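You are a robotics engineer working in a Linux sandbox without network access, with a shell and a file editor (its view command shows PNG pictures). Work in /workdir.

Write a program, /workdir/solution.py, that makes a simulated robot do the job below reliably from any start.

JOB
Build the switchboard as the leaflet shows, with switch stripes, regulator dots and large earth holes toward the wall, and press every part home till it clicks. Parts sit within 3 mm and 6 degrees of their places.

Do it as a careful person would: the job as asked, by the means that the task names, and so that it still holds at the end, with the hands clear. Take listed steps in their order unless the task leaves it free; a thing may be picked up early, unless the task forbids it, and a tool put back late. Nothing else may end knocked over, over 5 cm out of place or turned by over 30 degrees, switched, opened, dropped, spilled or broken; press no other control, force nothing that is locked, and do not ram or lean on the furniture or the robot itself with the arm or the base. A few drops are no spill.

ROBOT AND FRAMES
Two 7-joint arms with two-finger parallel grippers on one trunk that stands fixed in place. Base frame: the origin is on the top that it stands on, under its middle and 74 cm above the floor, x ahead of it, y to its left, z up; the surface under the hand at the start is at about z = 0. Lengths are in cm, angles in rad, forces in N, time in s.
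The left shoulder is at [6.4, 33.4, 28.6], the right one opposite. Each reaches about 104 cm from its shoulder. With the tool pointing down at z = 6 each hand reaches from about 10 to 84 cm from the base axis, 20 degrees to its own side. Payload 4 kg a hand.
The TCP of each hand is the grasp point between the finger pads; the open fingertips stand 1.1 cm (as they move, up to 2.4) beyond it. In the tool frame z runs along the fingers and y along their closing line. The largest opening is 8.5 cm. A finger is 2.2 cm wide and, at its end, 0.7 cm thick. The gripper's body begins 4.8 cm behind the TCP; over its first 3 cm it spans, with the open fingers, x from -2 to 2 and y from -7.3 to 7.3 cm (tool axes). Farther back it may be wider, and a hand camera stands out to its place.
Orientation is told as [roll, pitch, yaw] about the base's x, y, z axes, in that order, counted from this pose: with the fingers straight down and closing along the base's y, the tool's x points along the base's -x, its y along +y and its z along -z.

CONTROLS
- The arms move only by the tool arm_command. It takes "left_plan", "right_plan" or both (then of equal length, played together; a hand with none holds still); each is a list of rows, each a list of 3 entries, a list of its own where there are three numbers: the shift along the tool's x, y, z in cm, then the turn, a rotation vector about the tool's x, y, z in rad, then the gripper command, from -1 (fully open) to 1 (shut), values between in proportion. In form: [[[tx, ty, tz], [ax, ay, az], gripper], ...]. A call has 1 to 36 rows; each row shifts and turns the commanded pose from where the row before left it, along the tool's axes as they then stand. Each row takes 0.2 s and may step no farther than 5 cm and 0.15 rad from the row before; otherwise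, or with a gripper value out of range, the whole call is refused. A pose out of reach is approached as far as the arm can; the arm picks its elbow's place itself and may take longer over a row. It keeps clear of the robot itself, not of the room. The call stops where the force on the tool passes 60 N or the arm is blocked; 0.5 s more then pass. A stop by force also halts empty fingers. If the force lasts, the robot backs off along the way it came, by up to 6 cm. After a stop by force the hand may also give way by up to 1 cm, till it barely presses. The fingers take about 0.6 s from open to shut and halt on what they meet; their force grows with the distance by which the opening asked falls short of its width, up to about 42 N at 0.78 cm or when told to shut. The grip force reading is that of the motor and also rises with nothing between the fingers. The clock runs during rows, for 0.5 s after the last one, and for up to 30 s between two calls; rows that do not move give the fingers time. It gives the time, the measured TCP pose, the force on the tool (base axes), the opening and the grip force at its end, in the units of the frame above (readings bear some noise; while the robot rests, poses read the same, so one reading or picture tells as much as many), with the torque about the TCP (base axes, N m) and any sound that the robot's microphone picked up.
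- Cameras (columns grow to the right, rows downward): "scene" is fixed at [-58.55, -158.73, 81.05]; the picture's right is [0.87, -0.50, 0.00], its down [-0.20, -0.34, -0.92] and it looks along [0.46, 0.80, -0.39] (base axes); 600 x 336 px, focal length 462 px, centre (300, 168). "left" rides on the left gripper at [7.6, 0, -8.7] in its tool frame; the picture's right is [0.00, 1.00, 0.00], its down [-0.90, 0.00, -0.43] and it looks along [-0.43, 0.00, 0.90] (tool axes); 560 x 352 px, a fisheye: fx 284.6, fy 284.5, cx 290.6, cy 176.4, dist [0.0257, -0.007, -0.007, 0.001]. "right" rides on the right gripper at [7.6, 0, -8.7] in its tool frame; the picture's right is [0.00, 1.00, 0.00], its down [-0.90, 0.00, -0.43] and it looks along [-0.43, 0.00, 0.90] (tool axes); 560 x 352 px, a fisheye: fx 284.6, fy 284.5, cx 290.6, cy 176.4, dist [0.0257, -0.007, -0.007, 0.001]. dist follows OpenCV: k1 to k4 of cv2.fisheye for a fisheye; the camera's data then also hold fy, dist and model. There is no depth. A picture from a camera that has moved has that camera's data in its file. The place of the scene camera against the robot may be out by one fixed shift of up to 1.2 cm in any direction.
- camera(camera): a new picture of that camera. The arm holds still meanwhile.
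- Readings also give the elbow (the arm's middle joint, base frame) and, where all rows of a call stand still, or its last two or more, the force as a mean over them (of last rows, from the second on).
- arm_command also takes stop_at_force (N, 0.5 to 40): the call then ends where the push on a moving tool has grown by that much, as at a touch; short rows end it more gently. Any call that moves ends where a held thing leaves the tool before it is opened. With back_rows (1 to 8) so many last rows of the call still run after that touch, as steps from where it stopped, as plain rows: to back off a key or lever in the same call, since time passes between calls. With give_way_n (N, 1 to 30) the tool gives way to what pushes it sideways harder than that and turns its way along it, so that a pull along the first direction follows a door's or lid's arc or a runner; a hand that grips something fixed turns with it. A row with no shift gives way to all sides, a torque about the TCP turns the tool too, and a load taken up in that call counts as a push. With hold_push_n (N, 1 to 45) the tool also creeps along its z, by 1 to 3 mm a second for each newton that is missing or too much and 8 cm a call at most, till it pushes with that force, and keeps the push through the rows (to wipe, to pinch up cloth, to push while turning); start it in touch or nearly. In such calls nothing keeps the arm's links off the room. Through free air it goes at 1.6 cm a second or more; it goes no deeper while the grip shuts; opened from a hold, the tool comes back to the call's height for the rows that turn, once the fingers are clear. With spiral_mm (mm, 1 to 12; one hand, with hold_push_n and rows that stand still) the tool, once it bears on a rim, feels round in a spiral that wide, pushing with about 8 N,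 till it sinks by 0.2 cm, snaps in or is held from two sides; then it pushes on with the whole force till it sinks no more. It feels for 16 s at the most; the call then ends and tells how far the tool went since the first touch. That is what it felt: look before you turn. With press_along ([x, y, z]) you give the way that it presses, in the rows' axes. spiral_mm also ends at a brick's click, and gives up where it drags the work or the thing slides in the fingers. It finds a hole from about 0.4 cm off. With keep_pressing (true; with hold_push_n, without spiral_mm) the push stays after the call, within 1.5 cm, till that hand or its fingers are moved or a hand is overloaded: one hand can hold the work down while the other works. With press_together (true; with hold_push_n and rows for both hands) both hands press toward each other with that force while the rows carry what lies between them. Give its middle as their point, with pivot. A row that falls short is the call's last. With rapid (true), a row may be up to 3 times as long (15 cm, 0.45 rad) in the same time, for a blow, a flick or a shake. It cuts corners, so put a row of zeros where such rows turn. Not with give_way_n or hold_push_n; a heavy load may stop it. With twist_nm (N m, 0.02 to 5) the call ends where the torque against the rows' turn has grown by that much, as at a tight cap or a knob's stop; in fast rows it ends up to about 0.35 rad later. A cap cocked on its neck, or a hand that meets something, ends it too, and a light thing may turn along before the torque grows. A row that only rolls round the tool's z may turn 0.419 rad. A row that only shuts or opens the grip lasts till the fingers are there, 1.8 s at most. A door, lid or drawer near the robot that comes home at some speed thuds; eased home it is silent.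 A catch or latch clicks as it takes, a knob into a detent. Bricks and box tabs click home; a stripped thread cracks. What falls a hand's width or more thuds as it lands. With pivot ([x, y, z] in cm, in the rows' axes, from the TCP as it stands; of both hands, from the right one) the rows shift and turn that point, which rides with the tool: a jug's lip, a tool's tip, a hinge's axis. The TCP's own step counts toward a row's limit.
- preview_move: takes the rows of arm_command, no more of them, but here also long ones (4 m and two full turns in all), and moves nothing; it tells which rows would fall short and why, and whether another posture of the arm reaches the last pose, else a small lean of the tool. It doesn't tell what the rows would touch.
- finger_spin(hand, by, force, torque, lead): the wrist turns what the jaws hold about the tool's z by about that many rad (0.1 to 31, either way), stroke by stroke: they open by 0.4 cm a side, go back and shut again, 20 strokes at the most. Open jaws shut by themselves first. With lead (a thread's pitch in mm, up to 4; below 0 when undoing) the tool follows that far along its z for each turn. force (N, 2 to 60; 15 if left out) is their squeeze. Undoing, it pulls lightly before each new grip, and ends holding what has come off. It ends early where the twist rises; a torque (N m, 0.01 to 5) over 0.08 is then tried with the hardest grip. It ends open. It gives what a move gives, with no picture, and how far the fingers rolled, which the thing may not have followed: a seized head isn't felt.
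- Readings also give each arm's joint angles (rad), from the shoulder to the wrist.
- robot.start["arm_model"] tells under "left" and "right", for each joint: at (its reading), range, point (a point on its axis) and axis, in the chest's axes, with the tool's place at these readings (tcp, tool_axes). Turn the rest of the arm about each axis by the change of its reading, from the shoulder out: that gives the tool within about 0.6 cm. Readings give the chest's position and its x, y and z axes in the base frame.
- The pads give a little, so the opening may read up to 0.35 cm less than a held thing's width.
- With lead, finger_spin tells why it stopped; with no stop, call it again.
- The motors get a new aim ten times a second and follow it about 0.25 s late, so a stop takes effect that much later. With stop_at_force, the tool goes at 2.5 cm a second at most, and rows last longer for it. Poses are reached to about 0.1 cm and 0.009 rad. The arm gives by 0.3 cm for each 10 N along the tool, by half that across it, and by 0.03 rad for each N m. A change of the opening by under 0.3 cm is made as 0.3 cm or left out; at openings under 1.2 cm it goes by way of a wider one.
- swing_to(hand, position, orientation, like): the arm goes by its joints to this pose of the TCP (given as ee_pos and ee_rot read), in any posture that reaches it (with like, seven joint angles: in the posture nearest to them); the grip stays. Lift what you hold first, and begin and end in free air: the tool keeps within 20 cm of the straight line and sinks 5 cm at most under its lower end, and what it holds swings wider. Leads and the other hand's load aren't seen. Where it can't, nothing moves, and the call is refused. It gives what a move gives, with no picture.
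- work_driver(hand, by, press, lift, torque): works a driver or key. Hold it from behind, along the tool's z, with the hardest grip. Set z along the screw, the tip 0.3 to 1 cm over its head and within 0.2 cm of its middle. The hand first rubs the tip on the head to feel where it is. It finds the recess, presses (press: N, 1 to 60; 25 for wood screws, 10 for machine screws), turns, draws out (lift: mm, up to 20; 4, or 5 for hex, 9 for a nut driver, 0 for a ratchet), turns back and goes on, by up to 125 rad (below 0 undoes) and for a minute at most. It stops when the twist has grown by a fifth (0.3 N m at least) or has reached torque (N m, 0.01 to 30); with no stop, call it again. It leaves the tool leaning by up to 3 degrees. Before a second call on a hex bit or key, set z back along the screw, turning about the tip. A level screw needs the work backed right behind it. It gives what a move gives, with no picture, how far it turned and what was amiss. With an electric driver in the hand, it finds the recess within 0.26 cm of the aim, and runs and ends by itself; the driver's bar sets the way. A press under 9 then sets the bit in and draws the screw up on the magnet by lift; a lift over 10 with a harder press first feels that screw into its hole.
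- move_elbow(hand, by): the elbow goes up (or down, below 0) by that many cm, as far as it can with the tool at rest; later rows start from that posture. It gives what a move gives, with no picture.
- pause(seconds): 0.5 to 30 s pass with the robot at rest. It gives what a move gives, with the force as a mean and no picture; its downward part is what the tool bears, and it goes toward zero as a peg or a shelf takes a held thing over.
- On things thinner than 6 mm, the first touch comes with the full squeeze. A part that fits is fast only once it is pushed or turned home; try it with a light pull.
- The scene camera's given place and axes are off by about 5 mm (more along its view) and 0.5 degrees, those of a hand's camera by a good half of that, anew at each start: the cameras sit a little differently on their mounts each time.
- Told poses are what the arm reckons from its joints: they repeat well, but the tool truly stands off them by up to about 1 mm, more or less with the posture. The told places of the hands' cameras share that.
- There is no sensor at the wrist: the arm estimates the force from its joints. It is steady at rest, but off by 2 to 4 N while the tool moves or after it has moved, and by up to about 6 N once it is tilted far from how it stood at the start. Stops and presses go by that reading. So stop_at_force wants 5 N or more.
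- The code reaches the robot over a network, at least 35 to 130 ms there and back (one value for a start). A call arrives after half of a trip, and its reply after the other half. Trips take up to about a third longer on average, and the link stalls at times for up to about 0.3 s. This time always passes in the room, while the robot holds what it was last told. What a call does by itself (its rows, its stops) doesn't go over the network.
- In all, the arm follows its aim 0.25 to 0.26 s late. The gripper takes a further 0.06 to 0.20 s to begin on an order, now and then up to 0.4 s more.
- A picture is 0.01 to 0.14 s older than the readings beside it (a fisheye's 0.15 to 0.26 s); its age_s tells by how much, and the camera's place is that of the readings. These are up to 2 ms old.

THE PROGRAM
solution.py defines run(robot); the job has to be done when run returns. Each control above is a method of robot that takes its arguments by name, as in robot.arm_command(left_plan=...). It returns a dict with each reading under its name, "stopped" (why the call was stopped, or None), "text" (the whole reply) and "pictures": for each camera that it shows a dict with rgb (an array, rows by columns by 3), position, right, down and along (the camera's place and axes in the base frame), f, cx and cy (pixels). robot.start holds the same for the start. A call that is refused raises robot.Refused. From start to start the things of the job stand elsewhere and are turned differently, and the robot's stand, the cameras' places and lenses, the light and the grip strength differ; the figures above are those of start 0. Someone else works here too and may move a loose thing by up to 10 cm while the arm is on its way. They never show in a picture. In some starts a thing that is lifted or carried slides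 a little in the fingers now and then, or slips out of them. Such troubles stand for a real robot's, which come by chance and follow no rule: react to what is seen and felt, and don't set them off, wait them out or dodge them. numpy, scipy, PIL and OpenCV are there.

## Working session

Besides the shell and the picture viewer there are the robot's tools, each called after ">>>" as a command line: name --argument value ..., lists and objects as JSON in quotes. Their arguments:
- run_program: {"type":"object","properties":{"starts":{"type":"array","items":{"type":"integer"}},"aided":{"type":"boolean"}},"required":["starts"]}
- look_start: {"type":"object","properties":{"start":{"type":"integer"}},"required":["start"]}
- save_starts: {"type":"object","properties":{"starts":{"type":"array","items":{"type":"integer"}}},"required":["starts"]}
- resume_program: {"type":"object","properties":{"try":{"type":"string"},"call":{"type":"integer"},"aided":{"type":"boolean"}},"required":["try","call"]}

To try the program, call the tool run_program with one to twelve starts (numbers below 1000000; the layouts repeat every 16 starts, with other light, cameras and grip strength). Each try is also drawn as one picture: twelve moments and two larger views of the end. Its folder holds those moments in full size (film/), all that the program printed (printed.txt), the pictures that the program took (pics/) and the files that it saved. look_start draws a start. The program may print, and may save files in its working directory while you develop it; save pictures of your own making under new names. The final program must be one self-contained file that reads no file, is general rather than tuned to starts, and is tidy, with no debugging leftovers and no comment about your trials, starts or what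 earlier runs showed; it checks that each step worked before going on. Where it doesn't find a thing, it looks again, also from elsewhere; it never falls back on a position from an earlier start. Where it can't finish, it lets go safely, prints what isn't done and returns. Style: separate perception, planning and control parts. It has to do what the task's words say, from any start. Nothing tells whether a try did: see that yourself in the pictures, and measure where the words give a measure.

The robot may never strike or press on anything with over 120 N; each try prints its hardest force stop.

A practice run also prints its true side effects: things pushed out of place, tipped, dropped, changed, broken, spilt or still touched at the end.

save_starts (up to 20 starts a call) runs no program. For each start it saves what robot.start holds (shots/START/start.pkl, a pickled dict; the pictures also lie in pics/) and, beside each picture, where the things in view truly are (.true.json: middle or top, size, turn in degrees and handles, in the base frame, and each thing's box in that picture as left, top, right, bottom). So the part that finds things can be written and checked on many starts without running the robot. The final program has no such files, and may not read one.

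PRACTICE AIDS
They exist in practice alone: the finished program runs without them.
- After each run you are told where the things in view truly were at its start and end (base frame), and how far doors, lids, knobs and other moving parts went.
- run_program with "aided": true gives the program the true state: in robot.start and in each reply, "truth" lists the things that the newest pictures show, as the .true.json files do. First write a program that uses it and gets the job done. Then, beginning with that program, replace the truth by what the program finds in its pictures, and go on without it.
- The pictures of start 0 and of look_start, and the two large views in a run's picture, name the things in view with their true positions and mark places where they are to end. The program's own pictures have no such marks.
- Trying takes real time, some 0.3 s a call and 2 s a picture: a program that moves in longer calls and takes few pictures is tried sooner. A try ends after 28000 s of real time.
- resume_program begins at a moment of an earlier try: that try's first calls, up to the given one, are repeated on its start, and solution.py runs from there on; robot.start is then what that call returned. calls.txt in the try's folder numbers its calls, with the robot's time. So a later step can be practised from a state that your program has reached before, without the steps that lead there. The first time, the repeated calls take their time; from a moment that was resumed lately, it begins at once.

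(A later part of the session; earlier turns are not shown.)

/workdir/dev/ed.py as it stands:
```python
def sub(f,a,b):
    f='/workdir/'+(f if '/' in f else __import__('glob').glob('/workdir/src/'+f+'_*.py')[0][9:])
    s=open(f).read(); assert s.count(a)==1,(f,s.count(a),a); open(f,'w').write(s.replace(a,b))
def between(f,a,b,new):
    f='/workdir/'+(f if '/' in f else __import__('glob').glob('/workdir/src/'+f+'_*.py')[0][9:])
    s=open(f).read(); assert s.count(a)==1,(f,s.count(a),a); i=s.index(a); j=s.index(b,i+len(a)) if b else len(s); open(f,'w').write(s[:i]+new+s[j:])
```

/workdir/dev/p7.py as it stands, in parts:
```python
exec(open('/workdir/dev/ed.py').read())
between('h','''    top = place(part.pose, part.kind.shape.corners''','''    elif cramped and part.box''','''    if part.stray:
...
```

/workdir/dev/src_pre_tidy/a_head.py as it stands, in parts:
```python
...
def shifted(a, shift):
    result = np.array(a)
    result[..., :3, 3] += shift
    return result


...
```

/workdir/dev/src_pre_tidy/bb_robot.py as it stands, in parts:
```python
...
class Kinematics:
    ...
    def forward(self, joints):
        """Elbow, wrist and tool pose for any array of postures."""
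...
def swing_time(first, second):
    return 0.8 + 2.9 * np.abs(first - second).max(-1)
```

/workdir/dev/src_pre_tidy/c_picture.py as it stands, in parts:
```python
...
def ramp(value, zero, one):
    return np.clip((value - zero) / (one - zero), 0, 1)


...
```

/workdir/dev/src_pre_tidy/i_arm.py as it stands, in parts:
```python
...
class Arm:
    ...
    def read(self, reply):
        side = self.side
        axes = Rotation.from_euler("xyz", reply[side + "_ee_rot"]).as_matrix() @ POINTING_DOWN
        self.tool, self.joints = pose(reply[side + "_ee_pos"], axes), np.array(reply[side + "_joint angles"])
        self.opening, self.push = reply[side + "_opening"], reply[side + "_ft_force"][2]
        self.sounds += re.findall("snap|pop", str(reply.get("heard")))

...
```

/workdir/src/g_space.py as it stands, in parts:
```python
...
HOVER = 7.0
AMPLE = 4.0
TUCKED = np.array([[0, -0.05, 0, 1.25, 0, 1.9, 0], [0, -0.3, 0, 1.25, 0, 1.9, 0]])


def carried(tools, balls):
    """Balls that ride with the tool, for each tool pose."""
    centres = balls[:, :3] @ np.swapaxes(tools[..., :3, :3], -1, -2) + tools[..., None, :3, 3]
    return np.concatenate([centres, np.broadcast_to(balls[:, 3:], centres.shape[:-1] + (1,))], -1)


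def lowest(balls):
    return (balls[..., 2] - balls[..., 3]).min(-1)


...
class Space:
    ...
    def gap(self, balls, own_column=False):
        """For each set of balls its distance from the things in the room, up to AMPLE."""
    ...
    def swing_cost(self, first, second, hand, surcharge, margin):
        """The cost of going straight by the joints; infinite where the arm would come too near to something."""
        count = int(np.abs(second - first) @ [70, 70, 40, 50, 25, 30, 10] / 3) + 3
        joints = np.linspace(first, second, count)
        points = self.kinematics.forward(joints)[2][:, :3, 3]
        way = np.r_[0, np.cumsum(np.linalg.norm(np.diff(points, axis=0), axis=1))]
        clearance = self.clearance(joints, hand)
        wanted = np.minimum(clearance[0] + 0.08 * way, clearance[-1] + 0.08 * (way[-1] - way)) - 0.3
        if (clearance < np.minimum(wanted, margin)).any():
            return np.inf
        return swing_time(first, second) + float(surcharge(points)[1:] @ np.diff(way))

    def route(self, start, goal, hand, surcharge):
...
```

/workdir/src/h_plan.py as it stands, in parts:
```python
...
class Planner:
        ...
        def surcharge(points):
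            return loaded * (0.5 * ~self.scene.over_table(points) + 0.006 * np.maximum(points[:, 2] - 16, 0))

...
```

```bash
cd /workdir; cat src/h_plan.py; cat dev/offline.sh
```

```text
# ======================================================================================
# Planning: grasps, moves and views
# ======================================================================================

BITE = 0.75
SIGHT_LINE = unit(np.array([-0.3, 0, 0.95]))
SEAT_CLEARANCE = 3.0
SEATING_TILTS = np.radians([0, 10, -10, 20, -20])
TURNING_TILTS = np.radians([0, 10, -10, 20, -20, 28, -28, 35, -35, -42, 45, 52, 58])
CHANGE_OF_ARM = 14.0
ANYHOW = 3    # for a number of put-downs: into the open first, with no plan beyond that
# Searches in their order: put-downs on the way, cramped grasps, and the cost at which an earlier find will do.
SEARCHES = [(0, False, 25), (0, True, 50), (1, False, 65), (1, True, 100), (2, False, 115), (2, True, 160),
            (ANYHOW, True, np.inf)]


@dataclass
class Grasp:
    hold: np.ndarray    # the part's pose in the tool's frame
    meant: np.ndarray   # the same, as it was planned
    width: float
    opening: float
    cost: float
    slack: float = 1.1  # how much sooner than planned the part may touch the table

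    def hand(self):
        return hand_balls(self.opening, self.width)

    def tool_for(self, target):
        """The tool's pose with the part at this target, or a little higher to keep the fingers off the table."""
        tool = target @ inverse(self.hold)
        return shifted(tool, np.clip(0.22 - lowest(carried(tool, self.hand())), 0, 0.6) * Z)


@dataclass
class Goal:
    """Where a held part goes next: to its seat, or else to the table."""
    station: Station
    target: np.ndarray
    seating: bool
    cost: float


@dataclass
class Move:
    part: Part
    grasp: Grasp
    pick: Station
    goal: Goal

    @property
    def cost(self):
        return self.pick.cost + self.goal.cost


def manners_for(part, for_seating, cramped):
    """Variants of a grasp: spare opening, least height of the fingertips, lean, shift along the pads, and cost.

    For cramped places the fingers may also open less, stay higher, lean to one side or take the part off its middle.
    """
    manners = [(1.3, 0, 0, 0, 0)] + [(0.7, 0, 0, 0, 18)] * cramped
    if for_seating:
        return manners
    if part.kind is COVER:
        return manners + [(1.0, 0, 0, shift, 20 + 8 * abs(shift)) for shift in np.arange(-9, 9.1, 1.5) if cramped]
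    if part.stray:
        heights = np.maximum(place(part.pose, part.kind.grip_point)[2] + np.arange(-1.8, 2, 0.25), 0)
        manners = [(spare, height, 0, 0, cost) for spare, *_, cost in manners for height in np.unique(heights)]
    elif cramped and part.box.corners()[:, 2].max() > 2:
        manners += [(1.3, 1.25, 0, 0, 25), (0.7, 1.25, 0, 0, 40), (1.0, 0.8, 0.2, 0, 50), (1.0, 0.8, -0.2, 0, 50)]
    if cramped:
        manners += [(1.0, height, 0, shift, cost + 45) for spare, height, _, _, cost in manners if spare > 1
                    for shift in (-0.6, 0.6)]
    return manners


def grasps_of(part, for_seating, cramped):
    """Ways to take a part as it lies, each as (grasp, tool pose, way back from it)."""
    kind, result = part.kind, []
    shallow = for_seating or kind is COVER
    if for_seating and kind is not COVER and (part.stray or not part.upright):
        return result
    manners = manners_for(part, for_seating, cramped)
    frames = [part.pose @ alike for alike in kind.alike()] if for_seating or kind.symmetry == 0 else [part.pose]
    for at, axis in itertools.product(frames, [1] if shallow else [1, 2] if kind.symmetry == 0 else [1, 0, 2]):
        if abs(at[2, axis]) > (0.72 if part.stray else 0.2):
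            continue
        slant = turn_between(Z, at[:3, 2]) if shallow else turn_between(at[:3, axis] * [1, 1, 0], at[:3, axis])
        slant = slant if part.stray else np.eye(3)
        closing, width = at[:3, axis] @ slant, kind.grip_width(axis)
        point = place(at, kind.shape.centre if axis == 2 else kind.grip_point)
        yaws = np.arctan2(closing[1], closing[0]) + np.array([0.5, -0.5]) * np.pi
        for yaw, tilt, manner in itertools.product(yaws, SEATING_TILTS if shallow else TURNING_TILTS, manners):
            spare, height, lean, shift, cost = manner
            corner, ahead = 1.1 * abs(np.sin(tilt)), flat_pose(0, 0, 0, yaw)[:3, 0]
            depth = (BITE - corner) / np.cos(tilt) if shallow else 1.1
            lift = max(0, height + 0.25 - (point[2] - depth * np.cos(tilt) - corner))
            if kind is COVER and abs(place(inverse(at), point + shift * ahead)[0]) > 8:
                continue
            middle, back = pose(point, slant) @ pose(lift * Z + shift * ahead), pose((depth - fingertip(width)) * Z)
            hold = inverse(middle @ pose(axes=tool_axes(yaw, tilt)) @ back) @ at
            tool = middle @ pose(axes=turn(lean * ahead) @ tool_axes(yaw, tilt)) @ back
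            if part.stray and not shallow:
                bite = -kind.block.distance(place(inverse(hold), fingertip(width) * Z))
                if bite < 0.3:
                    continue
                cost += 70 * ramp(bite, 1.0, 0.3)
            cost += 330 * abs(tilt) if shallow else 6 * abs(tilt) + 15 * (axis == 2) + 30 * (1 - slant[2, 2])
            cost += 40 * sum(gap < 1.5 and angle < 0.2 for gap, angle in (pose_gap(tool, bad) for bad in part.failed))
            grasp = Grasp(hold, hold, width, width + spare, cost)
            result.append((grasp, tool, HOVER * slant[:, 2]))
            if cramped and abs(tilt) > 0.3 and not part.stray:
                result.append((replace(grasp, cost=cost + 10), tool, -HOVER * tool[:3, 2]))
    return result


def load_balls(kind, hold):
    """Points all over a held part, in the tool's frame."""
    low, high = kind.shape.low, kind.shape.high
    points = grid(*[np.linspace(a, b, 2 + int((b - a) / 4)) for a, b in zip(low, high)])
    return np.column_stack([place(hold, points), np.zeros(len(points))])


class Planner:
    """Chooses what the arms do; it moves nothing."""

    def __init__(self, scene, arms):
        self.scene, self.arms = scene, arms
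        self.active = None
        self.parked = {side: self.parking(side) for side in SIDES}

    def space(self, side, without=None, as_now=False):
        """The room for one arm, with the other arm parked, or as it stands now."""
        other = next(arm for arm in self.arms.values() if arm.side != side)
        joints = other.joints if as_now else self.parked[other.side]
        return Space(side, self.arms[side].kinematics, self.scene.obstacles(without, exact=True),
                     other.kinematics.balls(joints, other.opening))

    def parking(self, side):
        """A posture high over the arm's own base, turned away from the other arm."""
        kinematics = self.arms[side].kinematics
        postures = np.array([tuck + heading * np.eye(7)[0] for tuck in TUCKED for heading in np.linspace(-2, 2, 21)])
        postures *= kinematics.signs
        space = Space(side, kinematics, self.scene.obstacles())
        clearance = space.clearance(postures, hand_balls(WIDEST, 0) + [0, 0, 0, 5])
        elbow, wrist, _ = kinematics.forward(postures)
        outward = np.sign(kinematics.shoulder[1]) * (elbow + 0.7 * wrist)[:, 1]
        return postures[np.argmax(10 * clearance + outward - 4 * np.abs(postures[:, 0]))]

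    def route(self, side, goal, hand, loaded=False):
        def surcharge(points):
            return loaded * (0.5 * ~self.scene.over_table(points) + 0.006 * np.maximum(points[:, 2] - 16, 0))

        return self.space(side, as_now=True).route(self.arms[side].joints, goal, hand, surcharge)

    # ---- moving parts

    def next_move(self, parts, seat):
        """The first move of a good way to bring one of these parts to the seat, or None.

        Parts of another kind are only brought to the table.
        """
        starts = {side: arm.joints for side, arm in self.arms.items()}
        best = None
        for (stops, cramped, good_enough), part in itertools.product(SEARCHES, parts):
            if best and best.cost < good_enough:
                break
            if part.kind is seat.kind or stops == ANYHOW:
                move = self.best_move(part, seat, stops, starts, self.active, cramped)
                best = move if move and (not best or move.cost < best.cost) else best
        return best

    def picks(self, part, for_seating, cramped, starts, active):
        """Each (grasp, station) from which an arm can take the part, cheapest first."""
        grasps, found = grasps_of(part, for_seating, cramped), []
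        for side, opening in itertools.product(starts, {entry[0].opening for entry in grasps}):
            group, tools, aways = zip(*[entry for entry in grasps if entry[0].opening == opening])
            space, aways = self.space(side, part), np.array(aways)
            lifted = carried(np.array([[pose(share * away) for share in (0.3, 0.6)] for away in aways]),
                             load_balls(part.kind, part.pose))
            dragging = (aways[:, 2] < HOVER - 0.01) & (space.gap(lifted).min(1) < 0.3) & (not part.stray)
            extra = np.where(dragging, np.inf, [grasp.cost + CHANGE_OF_ARM * (side != active) for grasp in group])
            stations = space.stations(np.array(tools), group[0].hand(), starts[side], extra, aways)
            found += [(group[station.index], station) for station in stations]
        return sorted(found, key=lambda entry: entry[1].cost)

    def best_move(self, part, seat, stops, starts, active, cramped=False):
        """The best first move if the part is put down this many times on its way."""
        moves = []
        for grasp, pick in self.picks(part, stops == 0, cramped, starts, active):
            if len(moves) >= max(1, 4 - stops - (stops > 1)) or any(pick.cost > move.cost for move in moves):
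                break
            goal = self.best_goal(part, grasp, seat, stops, {**starts, pick.side: pick.joints}, pick.side)
            moves += [Move(part, grasp, pick, goal)] if goal else []
        return min(moves, key=lambda move: move.cost, default=None)

    def best_goal(self, part, grasp, seat, stops, starts, side):
        if stops == 0:
            return self.goal_at(side, part, grasp, seat.pose(self.scene.boards[side]), True, starts[side])
        places, goals = self.table_goals(side, part, grasp, starts[side], stops), []
        if stops == ANYHOW:
            return next((goal for goal in places if apart(goal.target[:3, 3], part.centre) > 6), None)
        for goal in places[:24 // stops ** 2]:
            there = replace(part, pose=goal.target, stray=False, failed=[])
            after = self.best_move(there, seat, stops - 1, {**starts, side: goal.station.joints}, side)
            goals += [replace(goal, cost=goal.cost + after.cost)] if after else []
            if len(goals) >= 7 - 3 * stops:
                break
        return min(goals, key=lambda goal: goal.cost, default=None)

    def goal_at(self, side, part, grasp, target, seating, start):
        """The goal that brings the held part to this pose, or None."""
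        lift = SEAT_CLEARANCE if seating else 0
        tool = shifted(grasp.tool_for(target), lift * Z)
        space = self.space(side, part)
        stations = space.stations(tool[None], grasp.hand(), start, away=(HOVER - lift) * Z)
        if stations and (seating or space.gap(load_balls(part.kind, target)) > 0.8):
            return Goal(stations[0], target, seating, stations[0].cost)
        return None

    def any_goal(self, side, part, grasp):
        """Some place for a held part that cannot go where it was meant to."""
        start = self.arms[side].joints
        goals = self.table_goals(side, part, grasp, start, 1) or self.table_goals(side, part, grasp, start, ANYHOW)
        goal = goals[0] if goals else self.goal_at(side, part, grasp, part.pose, False, start)
        if goal is None:
            raise Trouble(f"there is no room to set the {part.kind.name} down")
        return goal

    def table_goals(self, side, part, grasp, start, stops):
        """Places on the table where the held part can be stood, cheapest first. At its last stop it stands upright."""
        kind, goals = part.kind, []
        rests = [rest for rest in kind.rests if stops == ANYHOW or rest[2, 2] > -0.5]
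        for rest in rests[:1] if stops == 1 or kind is COVER else rests:
            tool = grasp.tool_for(rest)
            if abs(tool[2, 1]) > 0.15 or not -0.76 < np.arctan2(tool[2, 0], -tool[2, 2]) < 1.07:
                continue
            spots, costs = self.free_spots(part, self.arms[side].kinematics.shoulder)
            yaws = np.linspace(0, 2 * np.pi, 12, endpoint=False)
            places = np.array([flat_pose(*spot, yaw) for spot in spots for yaw in yaws]).reshape(-1, 4, 4)
            extra = np.repeat(costs, len(yaws)) + (200 if kind is COVER else 20)
            stations = self.space(side, part).stations(places @ tool, grasp.hand(), start, extra)
            goals += [Goal(station, places[station.index] @ rest, False, station.cost) for station in stations]
        goals.sort(key=lambda goal: goal.cost)
        rank = [sum(apart(goal.target[:3, 3], other.target[:3, 3]) < 3 for other in goals[:index])
                for index, goal in enumerate(goals[:150])]
        return [goal for goal, count in zip(goals, rank) if count < 2]

    def free_spots(self, part, shoulder):
        """Some well spread points of bare table, and what each costs."""
        points, room = self.scene.room(part)
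        room = room - np.linalg.norm(part.kind.shape.high[:2])
        reach = np.linalg.norm((points - shoulder)[:, :2], axis=1)
        cost = 10 * ramp(room, 6, 1.5) + 0.08 * np.linalg.norm((points - part.centre)[:, :2], axis=1)
        cost += 0.1 * np.linalg.norm((points - self.scene.board[:3, 3])[:, :2], axis=1)
        cost += 10 * ramp(abs(reach - 48), 14, 30)
        cost[(room < 1.5) | (reach > 88) | (reach < 16)] = np.inf
        spots, costs = [], []
        while len(spots) < 18 and np.isfinite(cost.min(initial=np.inf)):
            spots.append(points[cost.argmin()])
            costs.append(cost.min())
            cost[np.linalg.norm(points - spots[-1], axis=1) < 7] = np.inf
        return spots, costs

    def press_station(self, seat):
        """The station from which the fingertips press the part home, and their pose once it is home."""
        kind, offers = seat.kind, []
        beside = sum(np.sign(other.column - seat.column) for other in self.scene.seated if other.row == seat.row
                     and abs(other.column - seat.column) < 1.6) * (kind.family == "narrow")
        quarters = [0, 2] if kind.family == "narrow" else range(4)
        yaws, tilts = grid(np.array(quarters) * np.pi / 2, SEATING_TILTS).T
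        for side, arm in self.arms.items():
            at = seat.pose(self.scene.boards[side])
            point = place(at, (-0.15 * beside, 0, kind.press_height))
            tools = np.array([pose(point, tool_axes(yaw_of(at) + yaw, tilt))
                              @ pose((1.1 * np.sign(tilt), 0, -fingertip(kind.press_opening)))
                              for yaw, tilt in zip(yaws, tilts)])
            extra = 150 * np.abs(tilts) + 3 * CHANGE_OF_ARM * (side != self.active)
            stations = self.space(side).stations(shifted(tools, SEAT_CLEARANCE * Z), hand_balls(WIDEST, 0), arm.joints,
                                                 extra, (HOVER - SEAT_CLEARANCE) * Z)
            offers += [(station, tools[station.index]) for station in stations]
        if not offers:
            raise Trouble(f"no hand can press the {kind.name}")
        return min(offers, key=lambda offer: offer[0].cost)

    # ---- looking

    def view_stations(self, side, eyes, yaws, tilts, rise=0.0):
        """Tool poses that put the camera at each of these points with each yaw and tilt, as far as possible."""
        arm = self.arms[side]
        tools = np.array([pose(eye, tool_axes(yaw, tilt)) @ pose(-arm.camera[:3, 3])
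                          for eye, yaw, tilt in zip(eyes, yaws, tilts)])
        hand = hand_balls(WIDEST, WIDEST) + [0, 0, 0, 2]
        return self.space(side).stations(tools, hand, arm.joints, CHANGE_OF_ARM * (side != self.active), rise * Z)

    def views_of(self, side, point, yaws, distances, rise=0.0):
        """Stations from which the camera looks at the point, just past the fingers."""
        yaws, tilts, distances = grid(yaws, np.radians([0, 20, -15, 45]), distances).T
        eyes = [point - distance * tool_axes(yaw, tilt) @ SIGHT_LINE
                for yaw, tilt, distance in zip(yaws, tilts, distances)]
        extra = 15 * np.abs(tilts) + distances
        stations = [replace(station, cost=station.cost + extra[station.index])
                    for station in self.view_stations(side, eyes, yaws, tilts, rise)]
        return sorted(stations, key=lambda station: station.cost)

    def any_views(self, point, yaws, distances):
        stations = [station for side in SIDES for station in self.views_of(side, point, yaws, distances)]
        return sorted(stations, key=lambda station: station.cost)

    def board_views(self, side, yaw):
        """Stations that look at the board from about this side, both from their hover and from close by."""
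        centre = self.scene.board[:3, 3]
        return (self.views_of(side, centre, [yaw], (15, 19), 9)
                or self.views_of(side, centre, [yaw - 0.6, yaw, yaw + 0.6], (17, 24, 34), 6))

    def best_survey(self, sides):
        """The station that shows most of the unsearched table for its cost, and how many square cm it shows."""
        cells, weights = self.scene.unsearched_cells()
        places = grid(np.arange(-50, 51, 12.5), np.arange(-36, 37, 12), [36, 46], np.arange(8) * np.pi / 4, [0.1, 0.5])
        offers = [(0.0, 0.0, None)]
        for side in sides:
            arm = self.arms[side]
            stations = self.view_stations(side, place(self.scene.ground, places[:, :3]), places[:, 3], places[:, 4])
            for station in stations[:400]:
                area = weights @ self.scene.searchable(replace(arm.blank, frame=station.tool @ arm.camera), cells)
                offers.append((area / (station.cost + 15), area, station))
        return max(offers, key=lambda offer: offer[0])[:0:-1]
cd /workdir; (timeout 550 python dev/t6.py 0 1 2 3 4 5 6 7 > /tmp/a.txt 2>&1 &  timeout 550 python dev/t6.py 8 9 10 11 12 13 14 15 > /tmp/b.txt 2>&1; wait); cat /tmp/a.txt /tmp/b.txt | python -c "
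import sys,re
for l in sys.stdin:
    if '{' not in l: print(l.rstrip()); continue
    h,t=l.split('}'); w=t.split(); print(h+'}',len(w),'moves',sum(a[0]!=b[0] for a,b in zip(w,w[1:])),'switches',*[x for x in w if not re.match(r'.*(>S0|>T)',x) or re.match(r'.*\((1[3-9]\d|[2-9]\d\d)',x)])
"
```

```bash
cd /workdir; cat dev/t6.py; cat dev/lib.py | head -70; cat dev/debug.py; head -3 runs/022_start52/swings.txt; ls runs/022_start52 | head -20
```

```text
exec(open('/workdir/dev/lib.py').read())
from types import SimpleNamespace as NS
LEAF=pickle.load(open('dev/leaflets.pkl','rb'))
boards=pickle.load(open('dev/boards2.pkl','rb'))
def world(s):
    d=pickle.load(open(f'shots/{s}/start.pkl','rb'))
    arms={c:NS(side=c,kinematics=Kinematics(d['arm_model'][c],np.array(d['chest position'])),joints=np.array(d[c+'_joint angles']),opening=8.5) for c in SIDES}
    S=Scene(boards[s]); S.boards={c:S.board for c in SIDES}; S.leaflet=Box(*LEAF[s])
    S.bare[:]=(np.abs(S.u)<74)[:,None]&(S.v>-42)&(S.v<42); S.place_wall()
    for t in truth_of(s):
        if 'cover' in t['name']:
            P=flat_pose(*t['centre'][:2],1.6,np.radians(t['yaw'])); S.parts.append(Part(COVER,P)); S.battens=Box.between(flat_pose(*P[:2,3],0,yaw_of(P)),(-9.5,-8.8,0),(9.5,8.8,BATTEN))
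        else: S.parts.append(Part(*true_pose(t)))
        S.bare[S.parts[-1].box.distance(S.cells+Z)<.5]=False
    S.clutter=[Box.between(S.ground,(-68,28,0),(-48,36,5)),Box.between(S.ground,(53,26,0),(61,34,5))]
    return S,arms
def go(pl,side,q,hand,loaded=False):
    global last; sp=pl.space(side,as_now=True); a=pl.arms[side]; last=(side,a.joints,q,sp.clearance(np.array([a.joints,q]),hand),a.kinematics.forward(np.array([a.joints,q]))[2][:,:3,3],loaded)
    t=time.time(); r=pl.route(side,q,hand,loaded); arm=pl.arms[side]; T=0
    for x in r: T+=swing_time(arm.joints,x); arm.joints=x
    stat['route']+=time.time()-t; stat['swing']+=T; stat['n']+=len(r); return len(r)
def tilt_of(T): return round(np.degrees(np.arctan2(T[2,0],-T[2,2])))
if __name__=='__main__':
  for s in map(int,sys.argv[1:]):
    S,arms=world(s); pl=Planner(S,arms); stat=dict(plan=0,route=0,swing=0,n=0); log=[]
    try:
      go(pl,'right',pl.parked['right'],hand_balls(8.5,8.5)); pl.active='left'
      for seat in SEATS:
        for k in range(5):
            t=time.time(); c=[p for p in S.parts if p.kind is seat.kind]; c.sort(key=lambda p:(p.pose[2,2]<.9,apart(p.centre,S.board[:3,3])))
            m=pl.next_move(c,seat); p=m.part if m else c[0]
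            stat['plan']+=time.time()-t
            if not m: log.append(f'!!{seat.kind.name}@{p.centre.round()}'); S.parts.remove(p); break
            side=m.pick.side
            if side!=pl.active: go(pl,pl.active,pl.parked[pl.active],hand_balls(8.5,0)); pl.active=side
            n=go(pl,side,m.pick.joints,m.grasp.hand()); S.parts.remove(p)
            n2=go(pl,side,m.goal.station.joints,np.r_[m.grasp.hand(),load_balls(p.kind,m.grasp.hold)],True)
            log.append(f"{side[0]}{p.kind.name[:3]}{tilt_of(m.pick.tool)}>{'S' if m.goal.seating else 'T'}{tilt_of(m.goal.station.tool)}({m.cost:.0f})")
            if m.goal.seating: S.seated.append(seat); break
            p.pose=m.goal.target; S.parts.append(p)
    except Trouble as e: log.append('TROUBLE '+str(e)); pickle.dump(last,open('/tmp/last.pkl','wb')); print(last)
    print(s,{k:round(float(v)) for k,v in stat.items()},' '.join(log),flush=True)
import os,pickle,json,glob,time,sys
os.chdir('/workdir')
for _f in sorted(glob.glob('src/*.py'),key=lambda f:f.split('_')[0]): exec(compile(open(_f).read(),_f,'exec'))
np.set_printoptions(precision=2,suppress=True,linewidth=170)
NAMES={'white switch module':WHITE_SWITCH,'red switch module':RED_SWITCH,'grey blank module':BLANK,'indicator module':INDICATOR,'outlet module':OUTLET,'regulator module':REGULATOR,'orange lens':LENS,'regulator grip':KNOB}
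def truth_of(s):
    T={}
    for c in ['scene','left','right']:
        for th in json.load(open(f'shots/{s}/pics/000_{c}.true.json'))['things']: T[(th['name'],tuple(th['centre']))]=th
    return list(T.values())
def true_pose(t,side=2):
    k=NAMES[t['name']]; r=k.rests[0] if t['tilt']<20 else k.shape.resting(X if side==1 else -X)
    return k,flat_pose(t['centre'][0],t['centre'][1],0,np.radians(t['yaw']))@r
def tool_of(d,c): return pose(d[c+'_ee_pos'],Rotation.from_euler('xyz',d[c+'_ee_rot']).as_matrix()@POINTING_DOWN)
def shot(run,name):
    rep=pickle.load(open(glob.glob(f'runs/{run:03d}_*')[0]+f'/{name}.pkl','rb')); return Picture.from_reply(list(rep['pictures'].values())[0]),rep
def overlay(view,shape,at,size=300,text=''):
    f=size/view.rgb.shape[0]; big=Picture(None,np.ones((size,size),np.uint8),view.frame,view.focal*f,(view.centre+.5)*f-.5)
    im=cv2.resize(np.clip(view.rgb,0,255).astype(np.uint8)[...,::-1],(size,size),interpolation=cv2.INTER_CUBIC); im=(255*(im/255.)**.75).astype(np.uint8)
    im[cv2.resize(view.usable,(size,size),interpolation=cv2.INTER_NEAREST)==0,0]=160
    if shape is not None:
        l=big.labels(shape,at); e=(l!=np.roll(l,1,0))|(l!=np.roll(l,1,1)); im[e]=im[e]*.4+np.array([0,153,153])
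    cv2.putText(im,text,(3,13),0,.42,(0,255,255)); return im
def sheet(ims,cols=6,out='v/a.png'):
    ims=list(ims)
    while len(ims)%cols: ims.append(ims[0]*0)
    cv2.imwrite(out,np.vstack([np.hstack(ims[i:i+cols]) for i in range(0,len(ims),cols)]))
def tipz(o): return 2.4-5.69+np.sqrt(32.66-(o/2-.5)**2)
_d=pickle.load(open('shots/0/start.pkl','rb')); CAM0=inverse(tool_of(_d,'left'))@Picture.from_reply(_d['pictures']['left']).frame
def own(p,o=8.5):
    p.hide(finger_boxes(p.frame@inverse(CAM0),o),.2); return p
def _named():
    N = {k: v for k, v in globals().items() if isinstance(v, (type, Kind)) and getattr(v, '__module__', None) == Job.__module__}
    N.update({f'seat{i}': s for i, s in enumerate(SEATS)}); return N
def dload(run,name):
    N=_named(); N['robot']=None
    class U(pickle.Unpickler):
        def persistent_load(s,k): return N[k]
    return U(open(rdir(run)+f'/{name}.pkl','rb')).load()
def rdir(run): return glob.glob(f'runs/{run:03d}_*')[0] if isinstance(run,int) else f'runs/{run[0]:03d}_start{run[1]}'
def dpic(run,n,mount=None):
    d=dload(run,f'p{n:04d}'); p=Picture.from_reply(d['raw'],d['mount'] if mount is None else mount); p.hide(finger_boxes(d['tool'],d['opening']),.12); p.robot=d['robot']; return p,d
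def old_scene(sc):
    if not hasattr(sc,'cover_rest'):
        sc.cover_rest=shifted(sc.battens.frame,-.8*Z); c=sc.cover
        if c and apart(c.centre,sc.cover_rest[:3,3])<1.2: sc.cover_rest=shifted(c.pose,-BATTEN*Z)
    return sc


# ---------------- development wrapper ----------------
import pickle, time, io, os, traceback, functools
np.set_printoptions(precision=2, suppress=True, linewidth=200)
DBG = dict(t=0.0, n=0, pic=0, truth=None, job=None)
import builtins
def _log(*a):
    with open('log.txt', 'a') as f: builtins.print(f"{DBG['t']:6.1f} #{DBG['n']}", *a, file=f)
def print(*a):
    _log('!!', *a); builtins.print(f"#{DBG['n']}", str(a[0])[:110])
def _named():
    N = {k: v for k, v in globals().items() if isinstance(v, (type, Kind)) and getattr(v, '__module__', None) == Job.__module__}
    N.update({f'seat{i}': s for i, s in enumerate(SEATS)}); return N
def dbg_dump(obj, name, robot=None):
    ids = {id(v): k for k, v in _named().items()}
    class P(pickle.Pickler):
        def persistent_id(s, o): return 'robot' if isinstance(o, Spy) else ids.get(id(o))
    with open(name, 'wb') as f: P(f).dump(obj)
def dbg_load(name, robot=None):
    N = _named(); N['robot'] = robot
    class U(pickle.Unpickler):
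        def persistent_load(s, k): return N[k]
    return U(open(name, 'rb')).load()
class Spy:
    def __init__(s, r): s.r = r; s.start = r.start; s.Refused = r.Refused
    def __getattr__(s, name):
        def f(**k):
            DBG['cpu'] = round(time.process_time() - DBG.get('cpu0', 0), 2)
            try: rep = getattr(s.r, name)(**k); DBG['cpu0'] = time.process_time()
            except s.r.Refused as e: _log('REFUSED', name, str(e)[:100], np.array(k.get('like', []))); raise
            DBG['text'] = rep.get('text', ''); DBG['n'] += 1; DBG['t'] = rep.get('t', DBG['t'])
            if DBG['t'] > DBG.get('limit', 2800): _log('TIME LIMIT'); builtins.print('TIME LIMIT'); raise SystemExit
            if name == 'camera': DBG['truth'] = rep.get('truth'); DBG['raw'] = rep['pictures']
            odd = {a: str(b)[:150] for a, b in rep.items() if b is not None and not a.startswith(('left_', 'right_', 'chest', 'text', 'truth', 'pictures', 'left joints', 'right joints', 'stopped in', 'taken', 'stops so far')) and a != 't'}
            if odd and not (list(odd) == ['stopped'] and 'stop_at_force' in k and 'left the' not in odd['stopped']): _log('  ~', name, odd)
            return rep
        return f
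def _things():
    T = DBG['truth']; return [] if T is None else T['things'] if isinstance(T, dict) else T
def _near(p):
    T = _things()
    if not T: return ''
    t = min(T, key=lambda t: np.linalg.norm(np.array(t['centre']) - p)); return f"| true {t['name'][:11]} d={np.array(t['centre']) - p} yaw {t['yaw']} tilt {t['tilt']}"
def _tilt(T): return round(np.degrees(np.arctan2(T[2, 0], -T[2, 2])))
def _wrap(cls, name, after=None, before=None):
    f = getattr(cls, name) if cls else globals()[name]
    @functools.wraps(f)
    def g(*a, **k):
        if before: before(*a, **k)
        r = f(*a, **k)
        if after: after(r, *a, **k)
        return r
    setattr(cls, name, g) if cls else globals().__setitem__(name, g)
def _pic(r, job):
    DBG['pic'] += 1; a = job.arm; raw = DBG['raw'][a.side]
    dbg_dump(dict(raw=raw, mount=a.mount, tool=a.tool, opening=a.opening, robot=r.robot, truth=_things(), load=job.load, side=a.side, boards=job.scene.boards,
                  parts=job.scene.parts, seated=job.scene.seated, leaflet=job.scene.leaflet, rest=job.scene.cover_rest), f"p{DBG['n']:04d}.pkl")
_wrap(Job, 'take_picture', _pic)
_wrap(Job, 'retry', before=lambda job, *a, **k: DBG.update(job=job))
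_wrap(Job, 'get_clear', before=lambda job: dbg_dump(job, f"t{DBG['n']:04d}.pkl"))
_wrap(None, 'calibrate', lambda r, P, *a: _log('calibrate', len(P), r[0][:3, 3], round(np.degrees(yaw_of(r[0])), 2), r[1][:3, 3], np.degrees(turn_vector(r[1][:3, :3])), round(r[2], 2)))
def _inventory(r, job, *a):
    if DBG.get('inv') == DBG['pic'] or (a[1] == 10 and not any(job.scene.spare(s.kind) for s in SEATS)): return
    DBG['inv'] = DBG['pic']
    _log('survey', len(job.scene.parts), 'parts; spare', {k.name: job.scene.spare(k) for k in SMALL_KINDS + [COVER] if job.scene.spare(k)}, 'clutter', [place(inverse(job.scene.ground), b.frame[:3, 3])[:2].round().tolist() for b in job.scene.clutter])
_wrap(Job, 'survey', _inventory)
def _fill(job, seat):
    i = SEATS.index(seat); _log(f'=== seat {i} {seat.kind.name}'); dbg_dump((job, DBG['n'], i), f"s{DBG['n']:04d}.pkl")
_wrap(Job, 'fill', before=_fill)
def _take(job, m):
    p = m.part; d = sorted(p.doubts.values()) + [0]
    _log(f"take {m.pick.side[0]} {p.kind.name} at {p.centre} up {p.pose[2,2]:.2f} tilt {_tilt(m.pick.tool)} w {m.grasp.width:.1f}/{m.grasp.opening:.1f} cost {m.cost:.0f} doubt {d[1]:.1f} ->", 'seat' if m.goal.seating else m.goal.target[:2, 3], _tilt(m.goal.station.tool), _near(p.centre))
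_wrap(Job, 'take', before=_take)
def _hold(r, pic, tool, kind, hold):
    c = kind.shape.centre; _log(f"  hold fit {r[1]:.2f} d {place(r[0], c) - place(hold, c)} rot {np.degrees(turn_vector(r[0][:3,:3] @ hold[:3,:3].T)).round(1)}", _near(place(tool @ r[0], c)))
_wrap(None, 'measure_hold', _hold)
_wrap(None, 'shows_seated', lambda r, pic, kind, home: _log(f"  seated {r}", _near(place(home, kind.shape.centre))))
_wrap(None, 'locate_stray', lambda r, P, T, S, kind, c: _log(f"  STRAY {kind.name} {len(P)} views at {c}:", r and (place(r[0], kind.shape.centre), 'tilt', round(np.degrees(np.arccos(r[0][2,2]))), round(r[1], 2), _near(place(r[0], kind.shape.centre)))))
def _feel(r, arm, goal, force, *a):
    if force not in (10, 12) or not r: _log(f"  feel {force} {'ok' if r else 'STOP'} left {(arm.tool - goal)[:3,3]} push {arm.push}")
_wrap(Arm, 'feel', _feel)
_wrap(Arm, 'seek', lambda r, arm, f: _log('  seek', (arm.tool - DBG['seek'])[:3, 3], arm.push, DBG['text'][:0]), lambda arm, f: DBG.update(seek=arm.tool))
_wrap(Arm, 'back_off', lambda r, arm, g: np.linalg.norm((arm.tool - arm.aim)[:3, 3]) > 0.15 and _log('  OFF AIM', (arm.tool - arm.aim)[:3, 3]))
def _line(r, arm, goal, *a, **k):
    if arm.push > 12 and not k: _log(f"    push {arm.push} z {arm.tool[2,3]}")
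_wrap(Arm, 'line', _line)
def _swing0(arm, joints, *a, **k): DBG['sw'] = (arm.joints.copy(), DBG['t'], DBG['n'])
def _swing(r, arm, joints, *a, **k):
    j0, t0, n0 = DBG['sw']
    if DBG['n'] == n0 + 1 and DBG.get('swn') != DBG['n']:
        DBG['swn'] = DBG['n']
        with open('swings.txt', 'a') as f: builtins.print(DBG['n'], int(arm.side == 'left'), int(r), round(DBG['t'] - t0, 2), *j0, *np.round(joints, 3), *arm.joints, arm.opening, DBG.get('cpu', 0), file=f)
_wrap(Arm, 'swing', _swing, _swing0)
_wrap(Scene, 'lose', before=lambda s, p: _log('  lose', p.kind.name, p.centre))
_wrap(Job, 'look_from', lambda r, job, st: _log('  view', st.side[0], place(inverse(job.scene.ground), r.eye).round(), len(job.scene.parts)))
_run = run
def run(robot):
    spy = Spy(robot); t0 = time.process_time()
    try:
        if RESUME:
            job, DBG['n'], i = dbg_load(RESUME, spy); np.random.seed(1)
            try:
                for seat in SEATS[i:STOP]: job.retry(job.fill, seat, attempts=10)
            except (Trouble, DeadEnd) as e: _log('STOPPED', e)
            if STOP >= 16: job.finish()
        else:
            if STOP < 16: _wrap(Job, 'fill', before=lambda job, seat: (_ for _ in ()).throw(SystemExit) if SEATS.index(seat) >= STOP else None)
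            _run(spy)
    except SystemExit: pass
    except Exception: _log(traceback.format_exc()); builtins.print(traceback.format_exc()[-700:])
    _log('cpu', round(time.process_time() - t0))
1 1 1 9.2 0.452 0.288 1.07 1.682 -0.26 1.325 -2.478 -1.2 -0.05 0.0 1.25 0.0 1.9 0.0 -1.016 -0.056 0.171 1.255 0.007 1.899 -0.012 8.51 1.85
2 0 1 2.2 0.942 0.433 0.105 1.155 -0.042 1.553 2.295 0.816 0.919 -0.45 0.842 0.451 1.195 2.772 0.813 0.923 -0.457 0.84 0.457 1.197 2.77 8.51 0.0
9 0 1 9.2 0.808 0.92 -0.469 0.846 0.466 1.196 2.763 0.966 0.996 -0.0 0.594 -0.0 1.552 -0.163 0.969 0.993 0.01 0.6 -0.007 1.546 -0.162 8.51 0.02
calls.txt
film
film.png
log.txt
p0004.pkl
p0007.pkl
p0011.pkl
p0014.pkl
p0018.pkl
p0021.pkl
p0025.pkl
p0028.pkl
p0032.pkl
p0036.pkl
p0042.pkl
p0045.pkl
p0049.pkl
p0052.pkl
p0056.pkl
p0059.pkl
```

```bash
cd /workdir; cp src/g_space.py /tmp/g_space_old.py; bash dev/offline.sh > /tmp/off_old.txt; cat /tmp/off_old.txt | cut -c1-150
python - <<'E'
exec(open('/workdir/dev/ed.py').read())
sub('g','''        points = self.kinematics.forward(joints)[2][:, :3, 3]
        way = np.r_[0,''','''        tools = self.kinematics.forward(joints)[2]
        points = tools[:, :3, 3]
        way = np.r_[0,''')
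sub('g','''        return swing_time(first, second) + float(surcharge(points)[1:] @ np.diff(way))
''','''        cost = swing_time(first, second) + float(surcharge(points)[1:] @ np.diff(way))
        if first[5] * second[5] < 0:    # with the wrist going through straight, the tool may sink under its way
            sunk = carried(shifted(tools, -SINKING * Z), hand)
            cost += 10 * ramp(np.minimum(self.gap(sunk), lowest(sunk)).min(), 2, -1)
        return cost
''')
sub('g','AMPLE = 4.0\n','AMPLE = 4.0\nSINKING = 5.0\n')
E
grep -n "def ramp" -A4 src/*.py
```

```text
0 {'plan': 11, 'route': 1, 'swing': 324, 'n': 92} 30 moves 3 switches lwhi-20>T-20(139)
1 {'plan': 19, 'route': 3, 'swing': 380, 'n': 102} 30 moves 3 switches rwhi-10>T-10(143) lred-28>T58(132)
2 {'plan': 10, 'route': 2, 'swing': 340, 'n': 100} 29 moves 4 switches lout-10>S-10(92)
3 {'plan': 13, 'route': 5, 'swing': 368, 'n': 110} 29 moves 3 switches rwhi58>T58(174) rind-20>T-20(150)
4 {'plan': 7, 'route': 1, 'swing': 316, 'n': 93} 28 moves 2 switches
5 {'plan': 8, 'route': 2, 'swing': 346, 'n': 96} 30 moves 2 switches lred20>T20(196)
6 {'plan': 11, 'route': 3, 'swing': 392, 'n': 107} 32 moves 4 switches
7 {'plan': 13, 'route': 2, 'swing': 371, 'n': 96} 29 moves 4 switches rred20>T20(130)
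8 {'plan': 13, 'route': 5, 'swing': 393, 'n': 115} 31 moves 6 switches lred35>T35(154)
9 {'plan': 10, 'route': 3, 'swing': 410, 'n': 115} 28 moves 7 switches lwhi-20>T-20(135) lwhi-35>T51(148)
10 {'plan': 18, 'route': 1, 'swing': 340, 'n': 93} 32 moves 1 switches rwhi0>T0(148) rwhi-10>S-10(74) rreg-10>S-10(79) rreg-10>S-10(71) lcov-10>S-10(1
11 {'plan': 15, 'route': 2, 'swing': 356, 'n': 92} 31 moves 3 switches rred-10>T-10(256) lred-35>T51(175)
12 {'plan': 13, 'route': 2, 'swing': 358, 'n': 97} 30 moves 3 switches
13 {'plan': 12, 'route': 1, 'swing': 323, 'n': 95} 30 moves 1 switches rwhi-28>T58(131)
14 {'plan': 13, 'route': 2, 'swing': 321, 'n': 91} 29 moves 1 switches rwhi-28>T58(160)
15 {'plan': 9, 'route': 3, 'swing': 368, 'n': 102} 28 moves 3 switches
src/c_picture.py:128:def ramp(value, zero, one):
src/c_picture.py-129-    return np.clip((value - zero) / (one - zero), 0, 1)
src/c_picture.py-130-
src/c_picture.py-131-
src/c_picture.py-132-def greenness(features):
```

```bash
cd /workdir; bash dev/offline.sh > /tmp/off_new.txt; cat /tmp/off_new.txt | cut -c1-150
```

```text
0 {'plan': 11, 'route': 1, 'swing': 329, 'n': 95} 30 moves 3 switches lwhi-20>T-20(139)
1 {'plan': 19, 'route': 5, 'swing': 393, 'n': 109} 30 moves 3 switches rwhi-10>T-10(143) lred-28>T58(132)
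2 {'plan': 10, 'route': 3, 'swing': 346, 'n': 104} 29 moves 4 switches lout-10>S-10(92)
3 {'plan': 13, 'route': 9, 'swing': 386, 'n': 121} 29 moves 3 switches rwhi58>T58(174) rind-20>T-20(150)
4 {'plan': 8, 'route': 4, 'swing': 319, 'n': 93} 28 moves 2 switches
5 {'plan': 8, 'route': 3, 'swing': 349, 'n': 96} 30 moves 2 switches lred20>T20(196)
6 {'plan': 12, 'route': 4, 'swing': 397, 'n': 112} 32 moves 4 switches
7 {'plan': 13, 'route': 3, 'swing': 378, 'n': 103} 29 moves 4 switches rred20>T20(130)
8 {'plan': 13, 'route': 6, 'swing': 403, 'n': 121} 31 moves 6 switches lred35>T35(154)
9 {'plan': 10, 'route': 5, 'swing': 421, 'n': 122} 28 moves 7 switches lwhi-20>T-20(135) lwhi-35>T51(148)
10 {'plan': 17, 'route': 2, 'swing': 345, 'n': 97} 32 moves 1 switches rwhi0>T0(148) rwhi-10>S-10(74) rreg-10>S-10(79) rreg-10>S-10(71) lcov-10>S-10(1
11 {'plan': 15, 'route': 4, 'swing': 362, 'n': 99} 31 moves 3 switches rred-10>T-10(256) lred-35>T51(175)
12 {'plan': 14, 'route': 4, 'swing': 363, 'n': 98} 30 moves 3 switches
13 {'plan': 12, 'route': 2, 'swing': 327, 'n': 95} 30 moves 1 switches rwhi-28>T58(131)
14 {'plan': 13, 'route': 5, 'swing': 332, 'n': 98} 29 moves 1 switches rwhi-28>T58(160)
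15 {'plan': 8, 'route': 6, 'swing': 386, 'n': 114} 28 moves 3 switches
```

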